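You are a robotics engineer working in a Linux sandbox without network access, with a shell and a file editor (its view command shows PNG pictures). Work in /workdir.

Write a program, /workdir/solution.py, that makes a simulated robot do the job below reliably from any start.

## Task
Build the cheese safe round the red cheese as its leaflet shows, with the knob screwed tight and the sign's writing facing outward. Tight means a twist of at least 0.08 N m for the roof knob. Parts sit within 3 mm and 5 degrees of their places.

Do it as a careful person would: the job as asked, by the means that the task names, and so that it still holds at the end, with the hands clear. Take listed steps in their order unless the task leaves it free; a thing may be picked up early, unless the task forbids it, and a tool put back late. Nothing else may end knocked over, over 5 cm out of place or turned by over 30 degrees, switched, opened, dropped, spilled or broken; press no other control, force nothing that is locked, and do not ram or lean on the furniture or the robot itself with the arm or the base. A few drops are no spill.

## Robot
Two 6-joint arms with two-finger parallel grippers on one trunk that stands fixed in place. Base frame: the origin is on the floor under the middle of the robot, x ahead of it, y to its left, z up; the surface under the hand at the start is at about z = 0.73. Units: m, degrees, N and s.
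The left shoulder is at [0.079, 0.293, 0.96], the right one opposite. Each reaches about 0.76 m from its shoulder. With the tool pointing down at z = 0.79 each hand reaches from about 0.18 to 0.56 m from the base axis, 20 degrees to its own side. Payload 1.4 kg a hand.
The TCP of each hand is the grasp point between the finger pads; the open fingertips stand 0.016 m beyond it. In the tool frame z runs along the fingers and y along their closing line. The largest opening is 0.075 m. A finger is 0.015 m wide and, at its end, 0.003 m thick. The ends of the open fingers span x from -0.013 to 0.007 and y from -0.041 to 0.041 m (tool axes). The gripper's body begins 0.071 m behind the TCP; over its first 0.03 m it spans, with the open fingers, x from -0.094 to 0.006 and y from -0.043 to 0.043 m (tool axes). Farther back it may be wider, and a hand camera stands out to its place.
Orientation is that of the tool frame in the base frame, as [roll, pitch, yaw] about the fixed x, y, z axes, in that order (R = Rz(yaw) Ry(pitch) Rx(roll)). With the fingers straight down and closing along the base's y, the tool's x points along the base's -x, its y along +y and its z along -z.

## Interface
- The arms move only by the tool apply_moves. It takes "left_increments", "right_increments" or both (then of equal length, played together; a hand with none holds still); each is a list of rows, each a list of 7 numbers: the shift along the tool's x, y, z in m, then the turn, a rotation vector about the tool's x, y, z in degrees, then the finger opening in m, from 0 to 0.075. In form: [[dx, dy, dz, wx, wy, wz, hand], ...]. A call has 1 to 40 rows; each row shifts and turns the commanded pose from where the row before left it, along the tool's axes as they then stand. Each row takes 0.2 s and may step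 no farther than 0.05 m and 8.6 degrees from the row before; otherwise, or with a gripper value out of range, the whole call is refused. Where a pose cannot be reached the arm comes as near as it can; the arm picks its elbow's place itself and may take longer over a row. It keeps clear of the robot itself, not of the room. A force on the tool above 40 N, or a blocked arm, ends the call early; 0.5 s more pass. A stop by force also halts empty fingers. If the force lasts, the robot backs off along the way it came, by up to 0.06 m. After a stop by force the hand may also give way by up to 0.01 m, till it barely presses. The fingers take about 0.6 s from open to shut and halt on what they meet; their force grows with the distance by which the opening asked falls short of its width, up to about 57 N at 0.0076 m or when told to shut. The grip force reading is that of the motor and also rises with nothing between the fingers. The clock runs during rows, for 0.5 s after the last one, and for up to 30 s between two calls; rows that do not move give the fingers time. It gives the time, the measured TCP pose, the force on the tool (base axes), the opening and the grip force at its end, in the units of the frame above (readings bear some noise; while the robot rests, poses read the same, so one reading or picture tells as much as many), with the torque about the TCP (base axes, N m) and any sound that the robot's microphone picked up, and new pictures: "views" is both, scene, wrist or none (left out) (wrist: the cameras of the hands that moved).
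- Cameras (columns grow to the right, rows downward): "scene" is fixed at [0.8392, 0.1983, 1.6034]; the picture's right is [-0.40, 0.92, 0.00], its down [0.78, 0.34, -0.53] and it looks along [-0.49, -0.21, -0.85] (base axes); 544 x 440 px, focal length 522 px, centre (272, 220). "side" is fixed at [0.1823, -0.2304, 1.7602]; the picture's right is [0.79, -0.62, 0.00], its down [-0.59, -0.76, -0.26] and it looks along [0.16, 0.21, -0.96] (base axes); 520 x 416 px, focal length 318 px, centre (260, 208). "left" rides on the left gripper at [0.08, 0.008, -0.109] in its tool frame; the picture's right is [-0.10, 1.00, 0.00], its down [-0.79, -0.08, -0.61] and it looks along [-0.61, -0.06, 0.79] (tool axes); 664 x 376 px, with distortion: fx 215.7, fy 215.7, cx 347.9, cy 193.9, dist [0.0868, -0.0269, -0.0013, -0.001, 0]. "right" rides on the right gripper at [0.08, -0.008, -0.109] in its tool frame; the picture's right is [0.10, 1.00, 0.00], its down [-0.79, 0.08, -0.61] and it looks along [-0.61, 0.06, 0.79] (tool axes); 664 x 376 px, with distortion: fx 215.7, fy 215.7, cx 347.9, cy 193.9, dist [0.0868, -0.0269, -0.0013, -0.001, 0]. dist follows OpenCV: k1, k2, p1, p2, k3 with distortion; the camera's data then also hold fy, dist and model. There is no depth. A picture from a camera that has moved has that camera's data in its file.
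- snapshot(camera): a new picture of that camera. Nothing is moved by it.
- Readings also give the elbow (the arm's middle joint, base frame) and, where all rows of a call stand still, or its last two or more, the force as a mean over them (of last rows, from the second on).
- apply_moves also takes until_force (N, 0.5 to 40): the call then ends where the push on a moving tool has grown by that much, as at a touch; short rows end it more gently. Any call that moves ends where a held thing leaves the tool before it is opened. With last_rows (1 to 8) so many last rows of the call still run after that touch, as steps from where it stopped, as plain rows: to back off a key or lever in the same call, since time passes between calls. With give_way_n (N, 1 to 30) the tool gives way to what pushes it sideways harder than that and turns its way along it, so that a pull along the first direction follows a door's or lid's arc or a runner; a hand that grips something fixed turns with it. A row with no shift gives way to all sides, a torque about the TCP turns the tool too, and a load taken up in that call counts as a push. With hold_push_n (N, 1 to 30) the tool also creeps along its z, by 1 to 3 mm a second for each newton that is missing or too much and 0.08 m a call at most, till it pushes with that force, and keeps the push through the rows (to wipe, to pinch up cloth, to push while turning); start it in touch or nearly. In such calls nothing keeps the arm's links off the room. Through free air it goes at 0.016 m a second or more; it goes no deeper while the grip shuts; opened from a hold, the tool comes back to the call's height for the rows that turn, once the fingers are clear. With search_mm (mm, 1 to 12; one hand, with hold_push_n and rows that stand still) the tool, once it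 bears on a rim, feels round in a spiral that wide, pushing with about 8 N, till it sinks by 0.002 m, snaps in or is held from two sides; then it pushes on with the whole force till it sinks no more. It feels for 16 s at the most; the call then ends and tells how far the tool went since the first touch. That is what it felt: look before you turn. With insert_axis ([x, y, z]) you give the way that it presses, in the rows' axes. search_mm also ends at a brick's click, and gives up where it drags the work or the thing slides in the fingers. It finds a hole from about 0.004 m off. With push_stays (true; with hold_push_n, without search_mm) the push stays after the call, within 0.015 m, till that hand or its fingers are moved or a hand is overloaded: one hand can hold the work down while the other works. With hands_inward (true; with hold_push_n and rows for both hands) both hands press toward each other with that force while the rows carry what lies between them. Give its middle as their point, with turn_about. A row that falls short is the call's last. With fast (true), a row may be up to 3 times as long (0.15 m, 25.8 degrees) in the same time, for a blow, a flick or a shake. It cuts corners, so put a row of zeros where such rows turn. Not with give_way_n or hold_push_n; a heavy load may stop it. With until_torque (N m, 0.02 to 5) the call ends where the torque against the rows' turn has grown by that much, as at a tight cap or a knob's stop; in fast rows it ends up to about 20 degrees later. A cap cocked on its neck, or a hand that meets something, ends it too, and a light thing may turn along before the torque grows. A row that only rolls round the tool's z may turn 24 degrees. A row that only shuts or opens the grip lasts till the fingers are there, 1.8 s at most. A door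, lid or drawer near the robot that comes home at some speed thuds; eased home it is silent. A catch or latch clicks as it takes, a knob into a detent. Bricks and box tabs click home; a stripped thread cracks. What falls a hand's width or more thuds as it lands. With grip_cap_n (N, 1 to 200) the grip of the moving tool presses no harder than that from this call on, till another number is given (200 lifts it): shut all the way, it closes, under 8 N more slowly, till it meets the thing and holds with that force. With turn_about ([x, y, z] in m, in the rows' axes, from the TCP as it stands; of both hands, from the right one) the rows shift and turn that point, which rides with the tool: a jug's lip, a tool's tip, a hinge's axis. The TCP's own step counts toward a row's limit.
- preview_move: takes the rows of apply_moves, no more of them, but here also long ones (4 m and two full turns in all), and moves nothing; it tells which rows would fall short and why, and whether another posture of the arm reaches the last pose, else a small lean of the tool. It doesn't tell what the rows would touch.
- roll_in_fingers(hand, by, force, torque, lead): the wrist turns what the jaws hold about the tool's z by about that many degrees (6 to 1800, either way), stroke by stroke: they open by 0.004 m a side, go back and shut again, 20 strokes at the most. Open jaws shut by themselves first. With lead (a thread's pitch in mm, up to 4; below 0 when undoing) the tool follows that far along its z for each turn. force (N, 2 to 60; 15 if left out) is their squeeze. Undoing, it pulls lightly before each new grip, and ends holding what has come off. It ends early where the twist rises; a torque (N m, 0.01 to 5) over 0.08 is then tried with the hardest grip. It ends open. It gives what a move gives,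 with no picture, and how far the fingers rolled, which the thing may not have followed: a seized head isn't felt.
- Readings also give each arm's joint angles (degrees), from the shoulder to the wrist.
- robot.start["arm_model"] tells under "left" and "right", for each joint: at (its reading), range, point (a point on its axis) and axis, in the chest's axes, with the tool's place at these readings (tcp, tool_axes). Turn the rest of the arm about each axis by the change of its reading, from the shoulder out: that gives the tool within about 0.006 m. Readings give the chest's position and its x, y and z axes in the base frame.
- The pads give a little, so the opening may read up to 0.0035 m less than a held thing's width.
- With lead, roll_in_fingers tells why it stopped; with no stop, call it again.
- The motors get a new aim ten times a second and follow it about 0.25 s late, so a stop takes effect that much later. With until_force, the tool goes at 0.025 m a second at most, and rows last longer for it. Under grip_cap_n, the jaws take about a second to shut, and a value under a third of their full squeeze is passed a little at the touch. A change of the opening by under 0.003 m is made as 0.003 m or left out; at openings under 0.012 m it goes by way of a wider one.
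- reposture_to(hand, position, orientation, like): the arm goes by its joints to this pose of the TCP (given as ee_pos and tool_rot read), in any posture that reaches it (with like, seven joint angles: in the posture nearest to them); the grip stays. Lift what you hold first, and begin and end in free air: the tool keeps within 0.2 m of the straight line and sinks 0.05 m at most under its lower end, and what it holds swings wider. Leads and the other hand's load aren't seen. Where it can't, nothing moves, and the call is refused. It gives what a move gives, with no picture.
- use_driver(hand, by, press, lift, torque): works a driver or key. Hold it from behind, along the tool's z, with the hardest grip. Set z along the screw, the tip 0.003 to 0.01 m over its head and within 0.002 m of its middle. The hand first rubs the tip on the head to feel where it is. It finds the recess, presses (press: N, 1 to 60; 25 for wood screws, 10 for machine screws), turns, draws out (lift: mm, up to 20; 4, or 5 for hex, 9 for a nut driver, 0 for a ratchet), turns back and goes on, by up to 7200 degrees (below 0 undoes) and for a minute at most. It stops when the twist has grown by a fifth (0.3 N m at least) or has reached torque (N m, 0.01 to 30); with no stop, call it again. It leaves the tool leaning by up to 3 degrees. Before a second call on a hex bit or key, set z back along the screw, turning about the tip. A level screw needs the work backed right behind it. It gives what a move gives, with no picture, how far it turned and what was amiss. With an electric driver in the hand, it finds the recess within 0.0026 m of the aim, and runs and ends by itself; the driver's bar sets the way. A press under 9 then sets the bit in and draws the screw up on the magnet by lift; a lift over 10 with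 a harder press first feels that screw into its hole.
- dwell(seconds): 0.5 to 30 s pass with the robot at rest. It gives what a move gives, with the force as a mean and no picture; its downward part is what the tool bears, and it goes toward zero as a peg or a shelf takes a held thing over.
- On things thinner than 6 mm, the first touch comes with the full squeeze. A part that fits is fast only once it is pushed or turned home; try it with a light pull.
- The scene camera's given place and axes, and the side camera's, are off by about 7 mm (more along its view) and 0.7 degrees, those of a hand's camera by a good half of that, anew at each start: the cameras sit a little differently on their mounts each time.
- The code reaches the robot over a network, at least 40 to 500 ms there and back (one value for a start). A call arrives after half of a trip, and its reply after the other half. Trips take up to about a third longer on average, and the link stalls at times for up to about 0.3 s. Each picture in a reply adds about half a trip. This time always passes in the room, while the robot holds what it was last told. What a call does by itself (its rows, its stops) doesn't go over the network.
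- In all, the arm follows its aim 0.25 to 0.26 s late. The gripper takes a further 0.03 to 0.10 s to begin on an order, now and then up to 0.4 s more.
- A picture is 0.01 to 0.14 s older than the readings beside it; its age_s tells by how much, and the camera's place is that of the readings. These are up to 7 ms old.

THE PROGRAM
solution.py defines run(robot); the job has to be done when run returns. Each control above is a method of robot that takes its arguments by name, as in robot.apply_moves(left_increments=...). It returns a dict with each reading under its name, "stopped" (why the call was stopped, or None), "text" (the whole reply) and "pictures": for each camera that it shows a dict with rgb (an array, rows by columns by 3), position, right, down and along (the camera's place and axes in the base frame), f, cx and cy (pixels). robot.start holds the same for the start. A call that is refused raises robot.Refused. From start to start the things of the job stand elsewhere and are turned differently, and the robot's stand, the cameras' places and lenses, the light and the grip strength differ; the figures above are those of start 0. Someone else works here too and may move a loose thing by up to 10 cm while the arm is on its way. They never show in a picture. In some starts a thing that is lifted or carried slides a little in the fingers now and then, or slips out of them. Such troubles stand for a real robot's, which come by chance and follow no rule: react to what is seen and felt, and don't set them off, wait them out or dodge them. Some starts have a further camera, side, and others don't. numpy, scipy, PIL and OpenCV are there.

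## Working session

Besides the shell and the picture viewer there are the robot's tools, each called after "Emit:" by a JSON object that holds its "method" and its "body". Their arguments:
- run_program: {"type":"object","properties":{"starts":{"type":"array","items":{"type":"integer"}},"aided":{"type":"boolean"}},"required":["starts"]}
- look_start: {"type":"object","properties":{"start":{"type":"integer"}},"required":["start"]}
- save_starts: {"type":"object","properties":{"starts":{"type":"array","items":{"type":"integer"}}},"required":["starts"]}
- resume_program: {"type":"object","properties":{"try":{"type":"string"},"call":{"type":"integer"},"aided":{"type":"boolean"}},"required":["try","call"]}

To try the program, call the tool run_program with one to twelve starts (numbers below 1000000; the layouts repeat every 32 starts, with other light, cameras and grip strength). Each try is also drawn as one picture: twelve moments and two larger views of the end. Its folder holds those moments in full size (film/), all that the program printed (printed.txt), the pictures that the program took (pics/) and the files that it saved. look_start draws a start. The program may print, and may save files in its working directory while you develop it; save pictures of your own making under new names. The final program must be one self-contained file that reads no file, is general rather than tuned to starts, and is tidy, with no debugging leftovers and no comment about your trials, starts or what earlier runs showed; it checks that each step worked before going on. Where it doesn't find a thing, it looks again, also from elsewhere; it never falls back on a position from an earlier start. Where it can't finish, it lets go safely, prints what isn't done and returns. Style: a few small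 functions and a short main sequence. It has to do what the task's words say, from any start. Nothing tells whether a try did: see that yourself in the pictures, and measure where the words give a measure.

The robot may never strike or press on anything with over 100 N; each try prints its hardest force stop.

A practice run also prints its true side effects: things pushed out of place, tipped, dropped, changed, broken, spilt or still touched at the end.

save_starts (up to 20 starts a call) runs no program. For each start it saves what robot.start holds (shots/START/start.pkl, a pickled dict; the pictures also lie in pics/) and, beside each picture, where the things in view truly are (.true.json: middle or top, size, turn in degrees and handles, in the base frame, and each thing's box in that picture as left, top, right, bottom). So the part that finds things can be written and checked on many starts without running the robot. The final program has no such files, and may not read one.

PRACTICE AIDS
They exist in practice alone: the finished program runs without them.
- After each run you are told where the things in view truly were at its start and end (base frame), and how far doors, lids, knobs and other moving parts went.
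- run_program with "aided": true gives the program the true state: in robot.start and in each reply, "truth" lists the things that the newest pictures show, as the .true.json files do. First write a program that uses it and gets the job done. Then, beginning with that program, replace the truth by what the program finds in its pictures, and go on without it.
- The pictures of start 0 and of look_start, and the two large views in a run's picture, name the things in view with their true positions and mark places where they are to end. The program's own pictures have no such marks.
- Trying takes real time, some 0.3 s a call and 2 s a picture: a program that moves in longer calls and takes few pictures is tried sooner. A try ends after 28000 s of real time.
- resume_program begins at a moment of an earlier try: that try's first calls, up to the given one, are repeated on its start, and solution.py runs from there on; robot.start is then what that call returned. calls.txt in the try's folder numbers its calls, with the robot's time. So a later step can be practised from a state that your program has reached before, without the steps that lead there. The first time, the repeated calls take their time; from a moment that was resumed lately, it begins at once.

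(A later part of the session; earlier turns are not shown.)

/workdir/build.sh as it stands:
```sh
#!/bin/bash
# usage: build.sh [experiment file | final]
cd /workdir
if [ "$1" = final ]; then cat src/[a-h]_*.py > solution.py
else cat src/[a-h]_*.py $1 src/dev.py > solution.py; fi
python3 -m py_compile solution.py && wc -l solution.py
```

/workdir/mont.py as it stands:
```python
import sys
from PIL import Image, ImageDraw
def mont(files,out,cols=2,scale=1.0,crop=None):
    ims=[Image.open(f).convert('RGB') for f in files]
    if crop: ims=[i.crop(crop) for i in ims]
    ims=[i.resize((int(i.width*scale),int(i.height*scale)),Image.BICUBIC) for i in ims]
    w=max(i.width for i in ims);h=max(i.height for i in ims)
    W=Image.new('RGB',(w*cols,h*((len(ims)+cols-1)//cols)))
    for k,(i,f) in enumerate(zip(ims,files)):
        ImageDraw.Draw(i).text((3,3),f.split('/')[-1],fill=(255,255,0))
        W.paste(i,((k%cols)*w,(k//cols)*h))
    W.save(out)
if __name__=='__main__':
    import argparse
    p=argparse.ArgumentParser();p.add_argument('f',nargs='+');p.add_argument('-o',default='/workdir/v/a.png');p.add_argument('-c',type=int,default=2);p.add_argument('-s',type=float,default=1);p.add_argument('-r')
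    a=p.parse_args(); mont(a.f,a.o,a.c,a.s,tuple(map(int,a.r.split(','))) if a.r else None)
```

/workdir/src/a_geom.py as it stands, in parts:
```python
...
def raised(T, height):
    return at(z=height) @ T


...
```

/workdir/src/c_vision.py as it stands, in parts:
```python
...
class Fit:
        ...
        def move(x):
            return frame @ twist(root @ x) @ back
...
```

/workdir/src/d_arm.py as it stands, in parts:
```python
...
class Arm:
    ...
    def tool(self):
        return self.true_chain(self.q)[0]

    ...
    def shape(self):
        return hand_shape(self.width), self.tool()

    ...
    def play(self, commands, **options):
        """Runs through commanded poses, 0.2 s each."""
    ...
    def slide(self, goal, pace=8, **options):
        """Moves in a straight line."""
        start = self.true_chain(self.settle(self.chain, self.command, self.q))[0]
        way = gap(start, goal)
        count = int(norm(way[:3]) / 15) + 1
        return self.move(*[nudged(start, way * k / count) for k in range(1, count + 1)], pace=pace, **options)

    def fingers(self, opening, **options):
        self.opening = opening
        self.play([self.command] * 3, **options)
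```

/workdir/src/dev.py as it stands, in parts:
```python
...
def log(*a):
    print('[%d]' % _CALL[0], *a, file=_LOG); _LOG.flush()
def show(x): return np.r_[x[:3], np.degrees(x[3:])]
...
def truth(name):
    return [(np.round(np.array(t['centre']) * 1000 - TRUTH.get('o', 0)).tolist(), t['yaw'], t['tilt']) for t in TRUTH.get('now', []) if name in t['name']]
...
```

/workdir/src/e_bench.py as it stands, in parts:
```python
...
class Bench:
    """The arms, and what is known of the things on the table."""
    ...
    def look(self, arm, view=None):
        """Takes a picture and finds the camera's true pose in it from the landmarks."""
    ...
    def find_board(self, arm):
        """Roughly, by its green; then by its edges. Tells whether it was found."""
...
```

```bash
cd /workdir; P=runs/005_start0/pics; python3 mont.py $P/005_left.png $P/008_left.png $P/012_left.png $P/016_left.png $P/020_left.png $P/026_left.png $P/035_right.png $P/040_right.png $P/046_right.png $P/052_right.png -c 2; cat runs/005_start0/calls.txt | head -20; cat runs/005_start0/printed.txt | head -30
```

```text
1 2.6 s apply_moves
2 4.2 s apply_moves
3 5.6 s apply_moves
4 7.0 s apply_moves
5 8.5 s apply_moves
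6 9.9 s apply_moves
7 11.3 s apply_moves
8 13.5 s apply_moves
9 15.1 s apply_moves
10 17.5 s apply_moves
11 19.7 s apply_moves
12 22.3 s apply_moves
13 24.6 s apply_moves
14 26.4 s apply_moves
15 28.8 s apply_moves
16 32.4 s apply_moves
17 34.8 s apply_moves
18 37.4 s apply_moves
19 40.0 s apply_moves
20 42.0 s apply_moves
right [ 0.3  -0.35  0.98] err [0.3 1.4 0.3] None
left [0.4  0.15 0.96] err [-1.3  1.1  2.1] None
left [0.4  0.15 0.96] err [-0.8  0.5  1.2] None
left [0.4  0.15 0.96] err [-0.7  0.8  1.2] None
left [0.4  0.15 0.96] err [-0.8  0.6  1.2] None
left [0.4  0.15 0.96] err [-0.7  0.8  1.2] None
left [0.4  0.15 0.96] err [-0.7  0.6  1.3] None
left [0.5  0.02 0.9 ] err [-0.8 -0.4  1.3] None
left [ 0.48 -0.02  0.83] err [1.  2.6 2. ] None
left [ 0.47 -0.02  0.83] err [-1.1 -1.1 -3.3] None
left [ 0.44 -0.05  0.83] err [ 1.1  2.9 -2.1] None
left [0.44 0.   0.93] err [ 0.   1.  -4.7] None
left [0.55 0.14 0.91] err [1.4 1.  0.5] None
left [0.57 0.25 0.9 ] err [0.1 2.  0.4] None
left [0.55 0.18 0.91] err [ 0.5  1.5 -3.7] None
left [0.52 0.2  0.91] err [0.5 0.7 1. ] None
left [0.42 0.23 0.92] err [ 1.8 -0.2 -2.1] None
left [0.38 0.23 0.89] err [ 1.   0.  -1.1] None
left [0.38 0.23 0.89] err [-1.  -0.1 -0.7] None
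left [0.38 0.23 0.92] err [-1.4  0.3  0.1] None
left [0.36 0.18 0.9 ] err [-0.4  0.4  1.1] None
left [0.32  0.095 0.88 ] err [-1.   1.3  0.5] None
left [0.3   0.095 0.95 ] err [ 1.4  1.7 -4.2] None
left [0.3  0.4  0.98] err [0.8 2.3 0.3] None
right [ 0.4  -0.2   0.95] err [-1.9 -1.2  1.1] None
right [ 0.4  -0.2   0.95] err [-1.7 -1.3  0.5] None
right [ 0.4  -0.2   0.95] err [-0.7 -1.5  0.2] None
right [ 0.4  -0.2   0.95] err [-0.8 -1.1  0.2] None
right [ 0.4  -0.2   0.95] err [-0.6 -1.4  0.3] None
right [ 0.4  -0.2   0.95] err [-0.7 -1.   0.3] None
```

View /workdir/v/a.png

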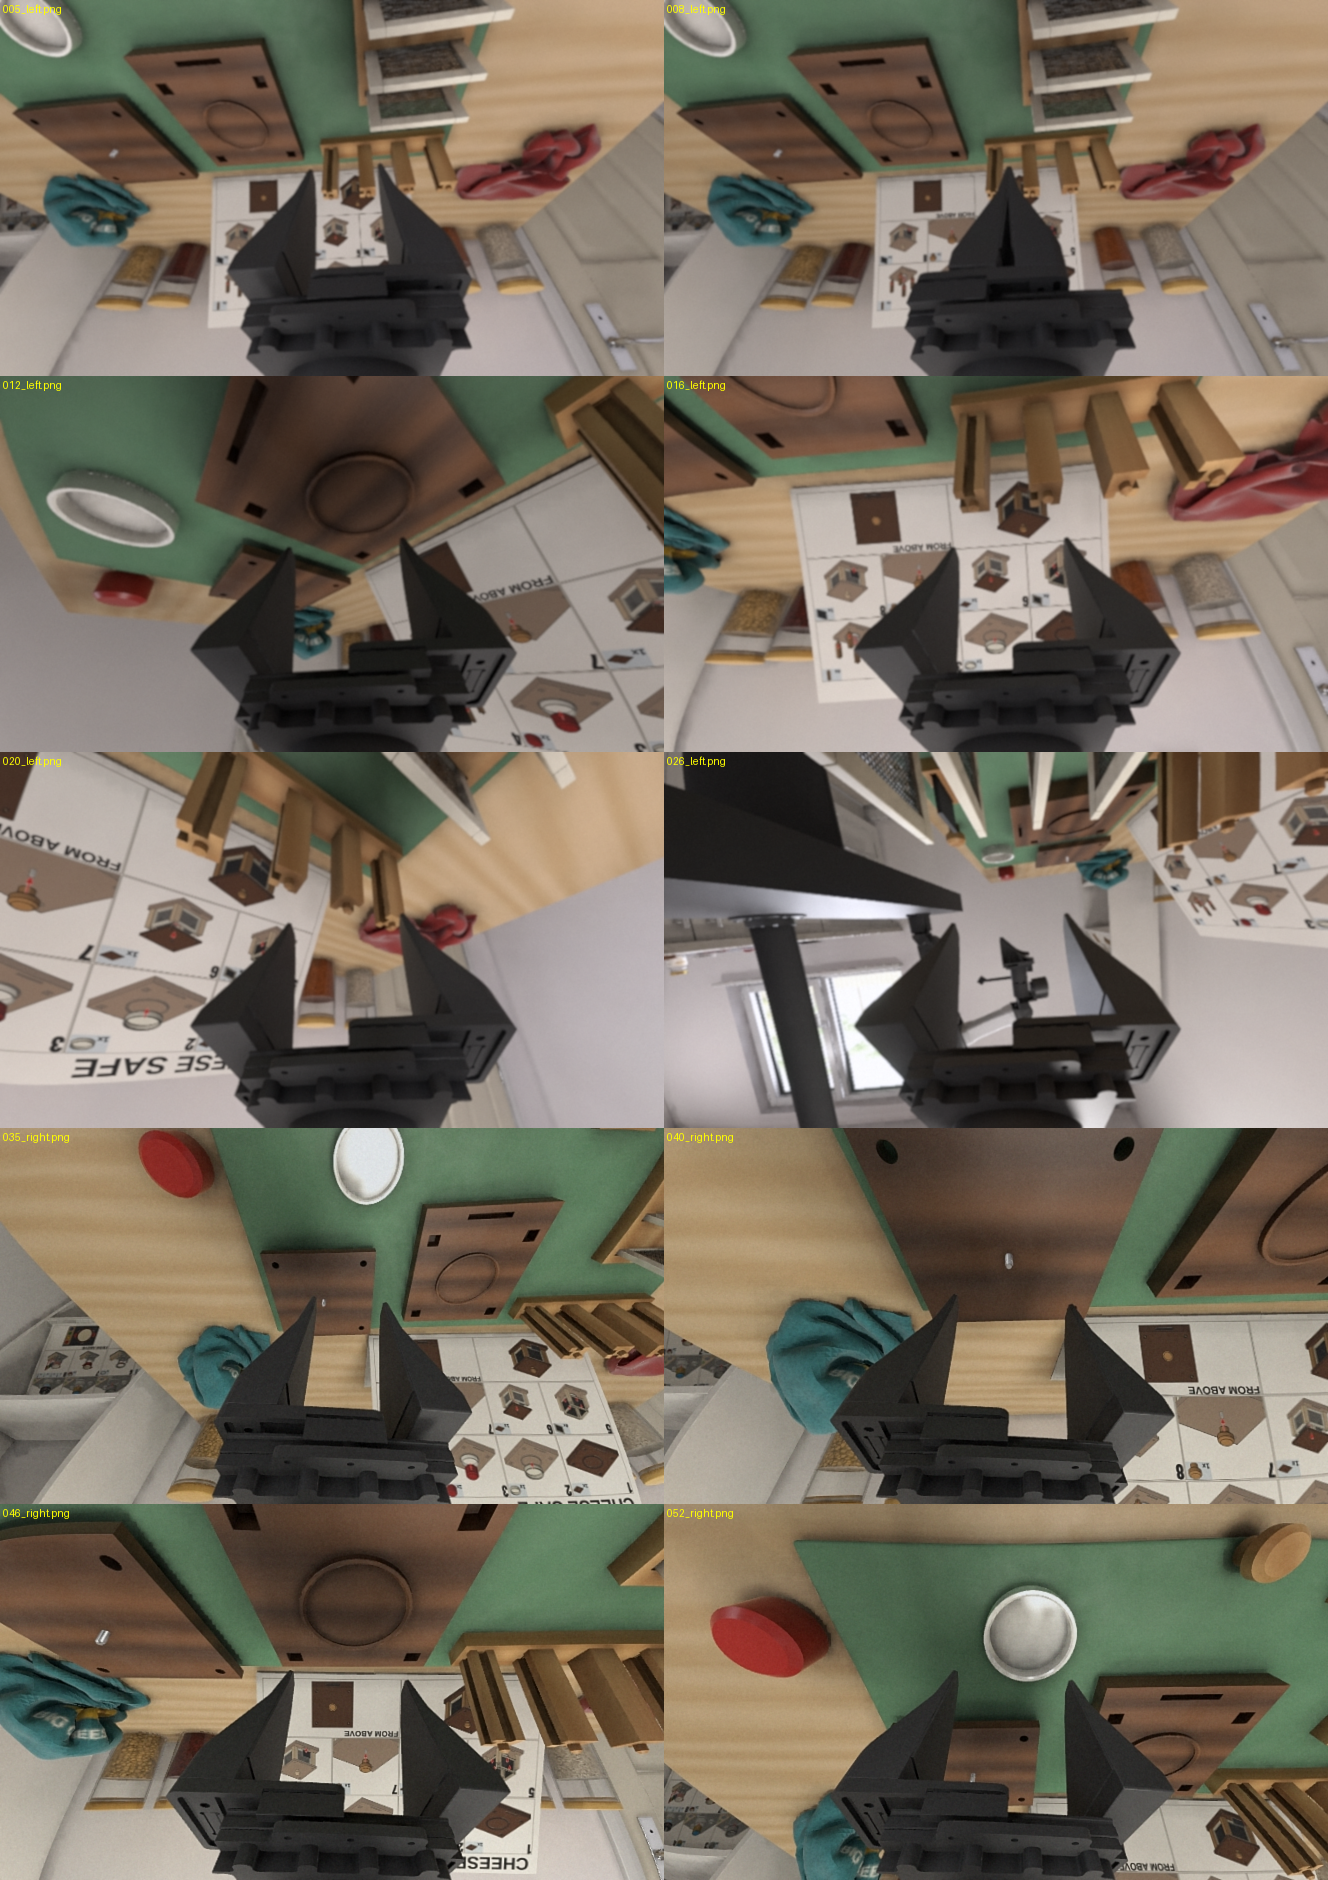

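```bash
cd /workdir; cat > pv.py <<'EOF'
# viewer: pv.py rundir n1 n2 ... [-c cols] [-s scale] [-r crop] [-n (no marks)]
import sys,pickle,argparse,os,glob,cv2,numpy as np
p=argparse.ArgumentParser();p.add_argument('run');p.add_argument('n',nargs='+');p.add_argument('-c',type=int,default=2);p.add_argument('-s',type=float,default=1);p.add_argument('-r');p.add_argument('-x',action='store_true');p.add_argument('-o',default='/workdir/v/a.png')
a=p.parse_args()
run=a.run if os.path.isdir(a.run) else sorted(glob.glob('/workdir/runs/'+a.run+'*'))[0]
ns=[]
for s in a.n:
    if '-' in s: x,y=map(int,s.split('-')); ns+=list(range(x,y+1))
    else: ns.append(int(s))
ims=[]
for n in ns:
    im=cv2.imread(f'{run}/p{n:03d}.png')
    if im is None: continue
    x0=y0=0
    if a.r: x0,y0,x1,y1=map(int,a.r.split(',')); im=im[y0:y1,x0:x1]
    im=cv2.resize(im,None,fx=a.s,fy=a.s,interpolation=cv2.INTER_CUBIC)
    f=f'{run}/m{n:03d}.pkl'
    if os.path.exists(f) and not a.x:
        last={}
        for who,px,w in pickle.load(open(f,'rb')): last[who]=(px,w)
        for who,(px,w) in last.items():
            for (u,v),k in zip(px,w):
                c=((0,255,0) if who.startswith('look') else (255,255,0)) if k>.15 else (255,0,255)
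                u=int(round((u-x0+.5)*a.s-.5)); v=int(round((v-y0+.5)*a.s-.5))
                if 0<=u<im.shape[1] and 0<=v<im.shape[0]:
                    if a.s>=2: cv2.rectangle(im,(u,v),(u+1,v+1),c,-1)
                    else: im[v,u]=c
    cv2.putText(im,str(n),(3,14),0,.5,(0,255,255),1)
    ims.append(im)
while len(ims)%a.c: ims.append(0*ims[0])
cv2.imwrite(a.o,np.vstack([np.hstack(ims[k:k+a.c]) for k in range(0,len(ims),a.c)]))
EOF
cat > e1.py <<'EOF'

def run(robot):
    b = Bench(robot)
    L, R = b.arms
    for arm in b.arms:
        arm.move(aim((-140, 30 + 170 * arm.sign, 230), -15 * arm.sign, 15))
        log(arm.side, 'board', b.find_board(arm))
    R.move(aim((-200, -300, 230), 0, 15)); b.look(R)
    for T in [aim((-60, 60, 190), -20, 25), aim((-40, 20, 120), -40, 25), aim((-20, 0, 80), 0, 20), aim((-20, 0, 80), -60, 30), aim((-20, 0, 80), -35, 20)]:
        L.move(T); before = L.tool(); b.look(L)
        log('err', show(gap(before, L.tool())), 'miss', show(gap(L.tool(), T)))
    T = aim((-20, 0, 80), -35, 20)
    # fine steps
    for d in ([1, 0, 0], [0, 1, 0], [0, 0, 1]):
        for s in (1, -1):
            for k in range(5):
                L.play([at(*(np.array(d) * s * 1.0)) @ L.command])
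                before = L.tool(); b.look(L)
                log('step', d, s, 'read', L.reading[:3, 3], 'cam err', show(gap(before, L.tool())))
    L.fingers(0)
    L.move(aim((-20, 0, 60), -35, 20)); b.look(L)
    L.slide(aim((-20, 0, 40), -35, 20), pace=3, until_force=8); log(L.reply['text']); b.look(L)
    L.slide(raised(L.tool(), 1), pace=3)
    L.slide(at(-80) @ L.tool(), pace=3, until_force=25); log(L.reply['text'])
    b.look(L); log(truth('base'))
    L.slide(at(5, 0, 60) @ L.tool()); b.look(L); log(truth('base'))
EOF
./build.sh e1.py
```

```text
685 solution.py
```

Emit:
{"method": "run_program", "body": {"starts": [1], "aided": true}}

```text
start 1: the program ran to its end; ended at 16 s after 10 calls; force stops 0; side effects: none; picture: runs/006_start1/film.png
truly, at the start (base frame, m): corner post middle [0.605, 0.285, 0.802], turned -90.0 degrees; corner post middle [0.605, 0.227, 0.802], turned 0.0 degrees; corner post middle [0.605, 0.169, 0.802], turned -90.0 degrees; corner post middle [0.605, 0.111, 0.802], turned 180.0 degrees; fly screen middle [0.365, 0.23, 0.79], turned -90.0 degrees; fly screen middle [0.411, 0.23, 0.79], turned -90.0 degrees; fly screen middle [0.457, 0.23, 0.79], turned -90.0 degrees; fly screen middle [0.503, 0.23, 0.79], turned -90.0 degrees; cheese dish middle [0.392, -0.197, 0.75], turned 30.0 degrees; waxed cheese truckle middle [0.369, -0.301, 0.761], turned 21.0 degrees; cheese safe roof middle [0.565, -0.24, 0.763], turned -90.0 degrees; slate sign middle [0.36, 0.095, 0.765], turned -90.0 degrees; roof knob middle [0.409, 0.143, 0.755], turned 79.0 degrees; cheese safe base middle [0.524, -0.022, 0.754], turned -90.0 degrees; green work board middle [0.49, -0.01, 0.745], turned -90.0 degrees
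truly, at the end (base frame, m): corner post middle [0.605, 0.285, 0.802], turned -90.0 degrees; corner post middle [0.605, 0.227, 0.802], turned 0.0 degrees; corner post middle [0.605, 0.169, 0.802], turned -90.0 degrees; corner post middle [0.605, 0.111, 0.802], turned 180.0 degrees; fly screen middle [0.365, 0.23, 0.79], turned -90.0 degrees; fly screen middle [0.411, 0.23, 0.79], turned -90.0 degrees; fly screen middle [0.457, 0.23, 0.79], turned -90.0 degrees; fly screen middle [0.503, 0.23, 0.79], turned -90.0 degrees; cheese dish middle [0.392, -0.197, 0.75], turned 30.0 degrees; waxed cheese truckle middle [0.369, -0.301, 0.761], turned 21.0 degrees; cheese safe roof middle [0.565, -0.24, 0.763], turned -90.0 degrees; slate sign middle [0.36, 0.095, 0.765], turned -90.0 degrees; roof knob middle [0.409, 0.143, 0.755], turned 79.0 degrees; cheese safe base middle [0.524, -0.022, 0.754], turned -90.0 degrees; green work board middle [0.49, -0.01, 0.745], turned -90.0 degrees; cheese safe leaflet middle [0.785, -0.062, 0.863], turned -91.0 degrees
Traceback (most recent call last):
  File "solution.py", line 682, in run
    try: _run(_Robot(robot))
         ~~~~^^^^^^^^^^^^^^^
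  File "solution.py", line 607, in run
    L.move(T); before = L.tool(); b.look(L)
    ~~~~~~^^^
  File "solution.py", line 508, in move
    return self.play(self.route(goals, pace), **options)
                     ~~~~~~~~~~^^^^^^^^^^^^^
  File "solution.py", line 500, in route
    raise Failed('the %s arm cannot reach' % self.side)
<run_path>.Failed: the left arm cannot reach
```

```bash
cd /workdir; cat runs/006_start1/dev.log; python3 pv.py 006 1-6; python3 -c "
import pickle
s=pickle.load(open('shots/0/start.pkl','rb')); print(s['arm_model']['left']['range'])"
```

```text
[1] left 4 rows  tool [-139.89  199.47  229.09] lag [ 0.11 -0.53 -0.92] F [ 2.1 -0.7  0.2] w 75.0 t 1.4
[2] picture 1 left
[2]    fit 1 seat_camera m 0.63 n 283 s 1.8 [ 0.03  0.48 -0.5   0.38  0.08  0.23] sd [0.35 0.25 0.09 0.13 0.13 0.08]
[2]    fit 1 find_board m 0.49 n 841 s 1.6 [-6.45  1.23  3.19 -0.17 -0.79  0.43] sd [0.16 0.09 0.18 0.04 0.07 0.04]
[2]    fit 1 look m 0.49 n 841 s 0.1 [ 0.01  0.    0.02  0.03  0.01 -0.  ] sd [0.31 0.39 0.18 0.07 0.04 0.04]
[2] left board True
[3] right 5 rows  tool [-141.17 -137.58  230.2 ] lag [-1.2   2.43  0.18] F [1.2 0.1 0.4] w 75.0 t 5.9
[4] picture 2 right
[4]    fit 2 seat_camera m 0.50 n 302 s 3.2 [ 0.21  3.26 -9.36  0.22 -0.13 -0.38] sd [0.43 0.26 0.14 0.13 0.16 0.09]
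[4]    fit 2 find_board m 0.42 n 727 s 1.4 [-5.97  0.06  3.1   0.23 -0.46 -0.35] sd [0.15 0.19 0.17 0.06 0.1  0.05]
[4]    fit 2 look m 0.42 n 727 s 0.1 [ 0.01 -0.02  0.03  0.01  0.01  0.03] sd [0.62 0.65 0.23 0.1  0.07 0.03]
[4] right board True
[5] right 7 rows  tool [-199.91 -299.43  229.95] lag [ 0.1   0.57 -0.05] F [ 3.1 -0.1  1.7] w 75.0 t 10.6
[6] picture 3 right
[6]    fit 3 look m 0.38 n 596 s 0.8 [-3.19  2.8   1.83  0.1  -0.02 -0.4 ] sd [0.56 0.79 0.47 0.11 0.07 0.05]
[7] left 8 rows  tool [-62.96  61.78 190.77] lag [-2.99  1.74  0.83] F [-2.3  1.3  0. ] w 75.0 t 13.4
[8] picture 4 left
[8]    fit 4 look m 0.44 n 807 s 0.8 [-2.41  1.29 -1.16  0.11 -0.02 -0.23] sd [0.28 0.28 0.13 0.06 0.04 0.03]
[8] err [ 1.63  2.05 -1.33  0.16 -0.15 -0.08] miss [ 1.33 -3.83  0.56 -0.19 -0.26  0.18]
[9] left 4 rows  tool [-39.72  21.77 121.56] lag [0.38 1.73 1.73] F [-8.3  6.  -0.5] w 75.0 t 15.6
[10] picture 5 left
[10]    fit 5 look m 0.34 n 638 s 0.9 [-0.77  0.27  0.84  0.16 -0.06 -0.05] sd [0.19 0.26 0.09 0.06 0.03 0.04]
[10] err [ 0.21  1.06  0.52 -0.07 -0.11  0.  ] miss [-0.49 -2.83 -2.09 -0.32 -0.   -0.66]
[10] Traceback (most recent call last):
  File "solution.py", line 682, in run
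    try: _run(_Robot(robot))
         ~~~~^^^^^^^^^^^^^^^
  File "solution.py", line 607, in run
    L.move(T); before = L.tool(); b.look(L)
    ~~~~~~^^^
  File "solution.py", line 508, in move
    return self.play(self.route(goals, pace), **options)
                     ~~~~~~~~~~^^^^^^^^^^^^^
  File "solution.py", line 500, in route
    raise Failed('the %s arm cannot reach' % self.side)
<run_path>.Failed: the left arm cannot reach

[10] real 16 s
[[-148.0, 173.0], [-88.0, 118.0], [0.0, 0.0], [2.0, 175.0], [-88.0, 88.0], [2.0, 178.0], [-118.0, 118.0]][ WARN:0@0.076] global loadsave.cpp:275 findDecoder imread_('/workdir/runs/006_start1/p006.png'): can't open/read file: check file path/integrity
```

View /workdir/v/a.png

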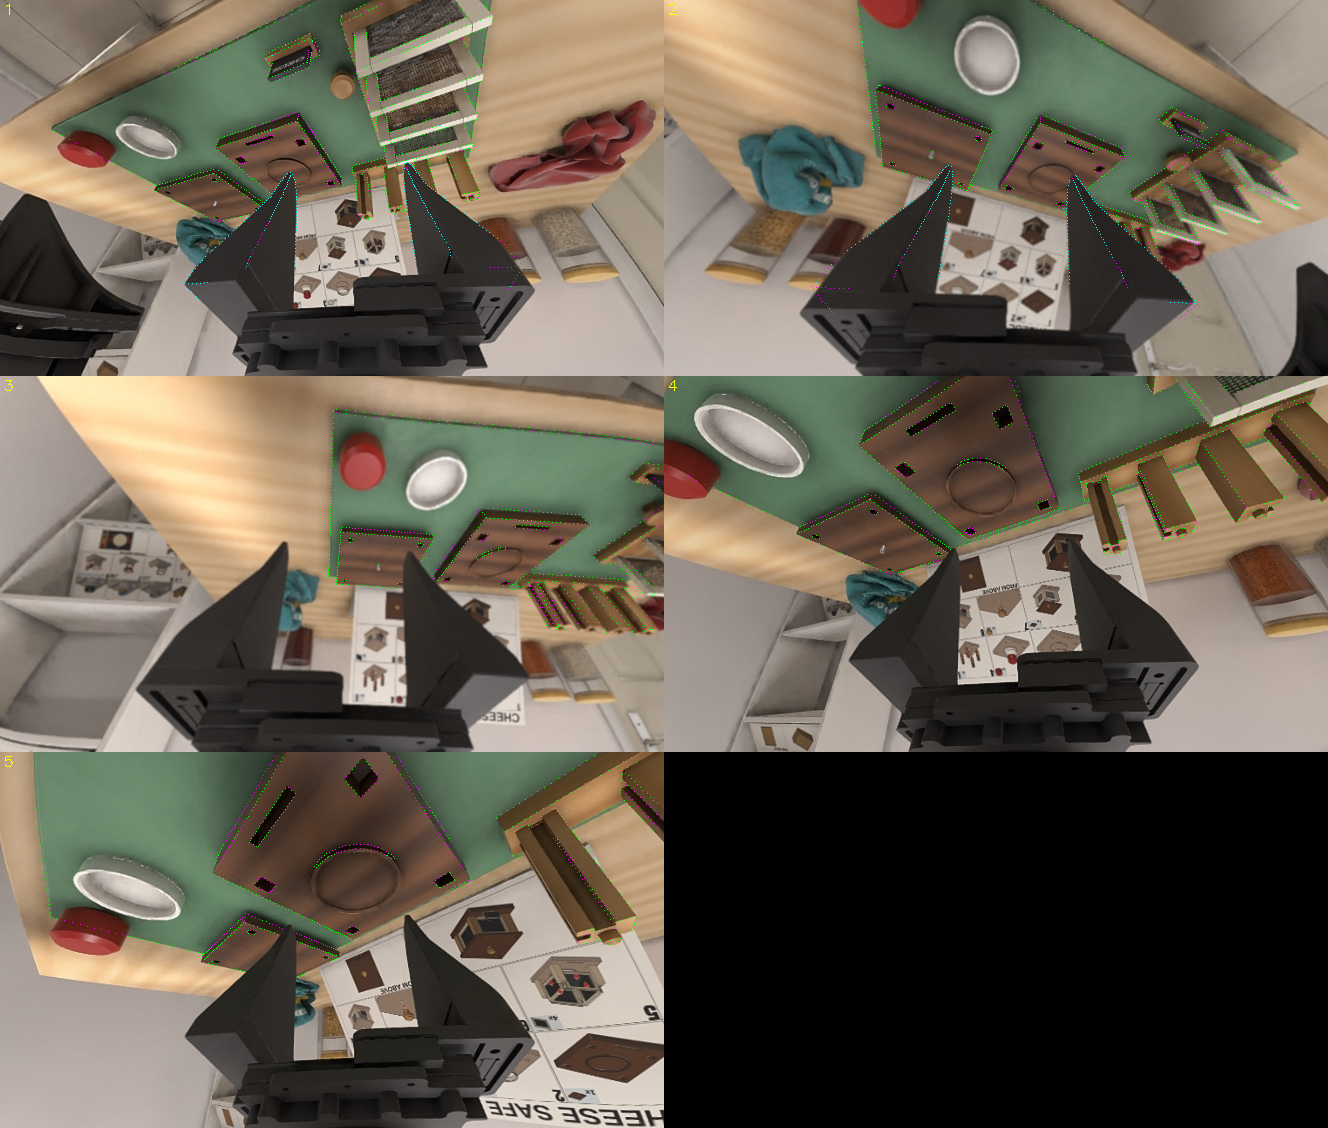

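```bash
cd /workdir; python3 - <<'EOF'
import json,glob,numpy as np
for i in range(32):
    th={}
    for f in glob.glob(f'shots/{i}/pics/*.true.json'):
        for t in json.load(open(f))['things']: th[t['name']]=t
    c=np.array(th['green work board']['centre'])
    print(i,c[:2],*[(np.round((np.array(th[n]['centre'])-c)*1000)[:2].astype(int).tolist(),th[n]['yaw']) for n in('cheese safe base','cheese safe roof','slate sign')], [(np.round((np.array(th[n]['centre'])-c-[.045,-.012,-.015])*1000).astype(int).tolist(),th[n]['tilt']) for n in('cheese dish','waxed cheese truckle','roof knob')])
EOF
python3 pv.py 006 5 -c 1 -s 3 -r 190,0,640,220
```

```text
0 [ 0.44 -0.01] ([35, -12], -90.0) ([75, -230], -90.0) ([-130, 105], -90.0) [([-145, -153, 20], 0), ([-144, -358, 21], 0), ([-200, 0, 25], 0)]
1 [ 0.49 -0.01] ([34, -12], -90.0) ([75, -230], -90.0) ([-130, 105], -90.0) [([-143, -175, 20], 0), ([-166, -279, 31], 0), ([-126, 165, 25], 0)]
2 [ 0.49 -0.01] ([35, -12], -90.0) ([75, -230], -90.0) ([-130, 105], -90.0) [([-159, -162, 20], 0), ([-179, -340, 26], 15), ([-217, 151, 15], 0)]
3 [ 0.49 -0.06] ([34, -12], -90.0) ([75, -230], -90.0) ([-130, 105], -90.0) [([-145, -153, 20], 0), ([-141, -311, 31], 0), ([-205, 56, 25], 0)]
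4 [ 0.49 -0.01] ([35, -12], -90.0) ([75, -230], -90.0) ([-130, 105], -90.0) [([-145, -153, 20], 0), ([-129, -344, 25], 13), ([-169, 49, 25], 0)]
5 [0.49 0.04] ([34, -12], -90.0) ([75, -230], -90.0) ([-130, 105], -90.0) [([-134, -142, 20], 0), ([-170, -348, 21], 0), ([-177, -46, 25], 0)]
6 [ 0.44 -0.01] ([35, -12], -90.0) ([75, -230], -90.0) ([-130, 105], -90.0) [([-145, -153, 20], 0), ([-103, -307, 31], 0), ([-160, 26, 25], 0)]
7 [ 0.49 -0.01] ([35, -12], -90.0) ([75, -230], -90.0) ([-130, 105], -90.0) [([-145, -153, 20], 0), ([-169, -300, 31], 0), ([-206, -76, 25], 0)]
8 [ 0.49 -0.01] ([35, -12], -90.0) ([75, -230], -90.0) ([-130, 105], -90.0) [([-158, -71, 20], 0), ([-184, -343, 26], 14), ([-222, 297, 15], 0)]
9 [ 0.49 -0.06] ([34, -12], -90.0) ([75, -230], -90.0) ([-130, 105], -90.0) [([-158, -96, 20], 0), ([-148, -339, 26], 15), ([-116, 165, 25], 0)]
10 [0.49 0.04] ([34, -12], -90.0) ([75, -230], -90.0) ([-130, 105], -90.0) [([-118, -152, 20], 0), ([-153, -311, 31], 0), ([-170, 32, 25], 0)]
11 [ 0.49 -0.06] ([34, -12], -90.0) ([75, -230], -90.0) ([-130, 105], -90.0) [([-157, -166, 20], 0), ([-124, -350, 21], 0), ([-138, 164, 25], 0)]
12 [ 0.49 -0.01] ([35, -12], -90.0) ([75, -230], -90.0) ([-130, 105], -90.0) [([-145, -153, 20], 0), ([-183, -332, 27], 20), ([-219, -103, 15], 0)]
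13 [ 0.44 -0.06] ([34, -12], -90.0) ([75, -230], -90.0) ([-130, 105], -90.0) [([-145, -153, 20], 0), ([-201, -333, 27], 19), ([-222, 139, 15], 0)]
14 [ 0.49 -0.01] ([34, -12], -90.0) ([75, -230], -90.0) ([-130, 105], -90.0) [([-131, -157, 20], 0), ([-138, -343, 26], 14), ([-221, 34, 15], 0)]
15 [ 0.49 -0.06] ([34, -12], -90.0) ([75, -230], -90.0) ([-130, 105], -90.0) [([-145, -153, 20], 0), ([-181, -288, 31], 0), ([-198, 56, 25], 0)]
16 [ 0.49 -0.11] ([35, -12], -90.0) ([75, -230], -90.0) ([-130, 105], -90.0) [([-145, -153, 20], 0), ([-85, -348, 21], 0), ([-221, 84, 15], 0)]
17 [0.49 0.04] ([34, -12], -90.0) ([75, -230], -90.0) ([-130, 105], -90.0) [([-124, -170, 20], 0), ([-155, -351, 21], 0), ([-203, -43, 25], 0)]
18 [ 0.44 -0.01] ([34, -12], -90.0) ([75, -230], -90.0) ([-130, 105], -90.0) [([-145, -153, 20], 0), ([-101, -249, 31], 0), ([-169, -66, 25], 0)]
19 [ 0.49 -0.06] ([35, -12], -90.0) ([75, -230], -90.0) ([-130, 105], -90.0) [([-116, -162, 20], 0), ([-126, -283, 31], 0), ([-219, 202, 15], 0)]
20 [ 0.49 -0.06] ([35, -12], -90.0) ([75, -230], -90.0) ([-130, 105], -90.0) [([-145, -153, 20], 0), ([-179, -279, 31], 0), ([-179, -41, 25], 0)]
21 [0.44 0.04] ([35, -12], -90.0) ([75, -230], -90.0) ([-130, 105], -90.0) [([-145, -153, 20], 0), ([-134, -359, 21], 0), ([-167, -52, 25], 0)]
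22 [ 0.44 -0.06] ([35, -12], -90.0) ([75, -230], -90.0) ([-130, 105], -90.0) [([-159, -173, 20], 0), ([-103, -350, 21], 0), ([-206, 53, 25], 0)]
23 [ 0.44 -0.06] ([34, -12], -90.0) ([75, -230], -90.0) ([-130, 105], -90.0) [([-159, -98, 20], 0), ([-208, -330, 28], 24), ([-175, 20, 25], 0)]
24 [ 0.39 -0.11] ([35, -12], -90.0) ([75, -230], -90.0) ([-130, 105], -90.0) [([-145, -153, 20], 0), ([-118, -358, 21], 0), ([-207, 5, 25], 0)]
25 [ 0.49 -0.01] ([34, -12], -90.0) ([75, -230], -90.0) ([-130, 105], -90.0) [([-145, -153, 20], 0), ([-127, -242, 31], 0), ([-192, -41, 25], 0)]
26 [ 0.49 -0.01] ([35, -12], -90.0) ([75, -230], -90.0) ([-130, 105], -90.0) [([-132, -169, 20], 0), ([-112, -295, 31], 0), ([7, 165, 25], 0)]
27 [ 0.49 -0.06] ([34, -12], -90.0) ([75, -230], -90.0) ([-130, 105], -90.0) [([-145, -153, 20], 0), ([-175, -328, 28], 25), ([-162, -52, 25], 0)]
28 [ 0.39 -0.11] ([35, -12], -90.0) ([75, -230], -90.0) ([-130, 105], -90.0) [([-145, -153, 20], 0), ([-129, -347, 21], 0), ([-189, -70, 25], 0)]
29 [ 0.49 -0.06] ([35, -12], -90.0) ([75, -230], -90.0) ([-130, 105], -90.0) [([-145, -153, 20], 0), ([-116, -337, 26], 16), ([-181, 49, 25], 0)]
30 [ 0.49 -0.01] ([35, -12], -90.0) ([75, -230], -90.0) ([-130, 105], -90.0) [([-145, -153, 20], 0), ([-174, -351, 21], 0), ([-175, 50, 25], 0)]
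31 [ 0.49 -0.06] ([35, -12], -90.0) ([75, -230], -90.0) ([-130, 105], -90.0) [([-143, -163, 20], 0), ([-174, -274, 31], 0), ([-223, -59, 14], 69)]
```

View /workdir/v/a.png

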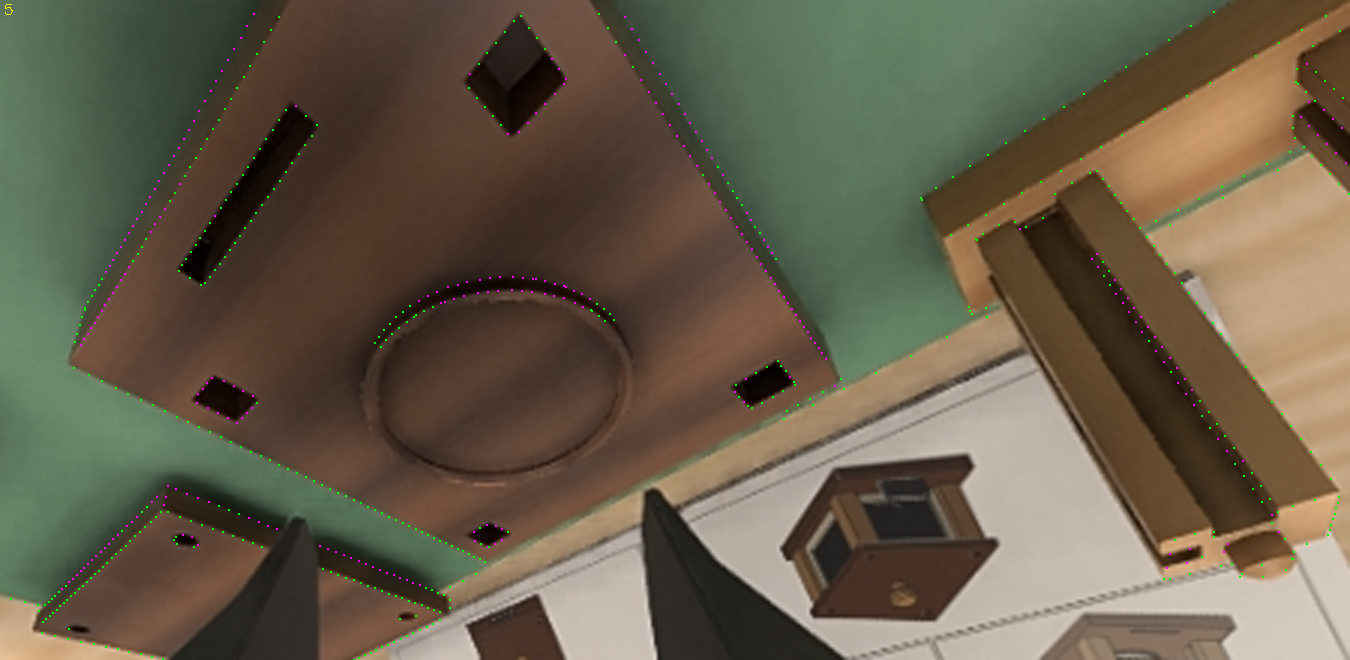

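```bash
cd /workdir; sed -i 's/aim((-20, 0, 80), 0, 20)/aim((-20, 0, 80), 0, 32)/; s/-35, 20)/-35, 30)/g; s/-60, 30)/-60, 35)/' e1.py; ./build.sh e1.py
```

```text
685 solution.py
```

Emit:
{"method": "run_program", "body": {"starts": [1], "aided": true}}

```text
start 1: the program ran to its end; ended at 80 s after 86 calls; force stops 0; side effects: none; picture: runs/007_start1/film.png
truly, at the start (base frame, m): corner post middle [0.605, 0.285, 0.802], turned -90.0 degrees; corner post middle [0.605, 0.227, 0.802], turned 0.0 degrees; corner post middle [0.605, 0.169, 0.802], turned -90.0 degrees; corner post middle [0.605, 0.111, 0.802], turned 180.0 degrees; fly screen middle [0.365, 0.23, 0.79], turned -90.0 degrees; fly screen middle [0.411, 0.23, 0.79], turned -90.0 degrees; fly screen middle [0.457, 0.23, 0.79], turned -90.0 degrees; fly screen middle [0.503, 0.23, 0.79], turned -90.0 degrees; cheese dish middle [0.392, -0.197, 0.75], turned 30.0 degrees; waxed cheese truckle middle [0.369, -0.301, 0.761], turned 21.0 degrees; cheese safe roof middle [0.565, -0.24, 0.763], turned -90.0 degrees; slate sign middle [0.36, 0.095, 0.765], turned -90.0 degrees; roof knob middle [0.409, 0.143, 0.755], turned 79.0 degrees; cheese safe base middle [0.524, -0.022, 0.754], turned -90.0 degrees; green work board middle [0.49, -0.01, 0.745], turned -90.0 degrees
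truly, at the end (base frame, m): corner post middle [0.605, 0.285, 0.802], turned -90.0 degrees; corner post middle [0.605, 0.227, 0.802], turned 0.0 degrees; corner post middle [0.605, 0.169, 0.802], turned -90.0 degrees; corner post middle [0.605, 0.111, 0.802], turned 180.0 degrees; fly screen middle [0.365, 0.23, 0.79], turned -90.0 degrees; fly screen middle [0.411, 0.23, 0.79], turned -90.0 degrees; fly screen middle [0.457, 0.23, 0.79], turned -90.0 degrees; fly screen middle [0.503, 0.23, 0.79], turned -90.0 degrees; cheese dish middle [0.392, -0.197, 0.75], turned 30.0 degrees; waxed cheese truckle middle [0.369, -0.301, 0.761], turned 21.0 degrees; cheese safe roof middle [0.565, -0.24, 0.763], turned -90.0 degrees; slate sign middle [0.36, 0.095, 0.765], turned -90.0 degrees; roof knob middle [0.409, 0.143, 0.755], turned 79.0 degrees; cheese safe base middle [0.524, -0.022, 0.754], turned -90.0 degrees; green work board middle [0.49, -0.01, 0.745], turned -90.0 degrees; cheese safe leaflet middle [0.785, -0.062, 0.863], turned -91.0 degrees
```

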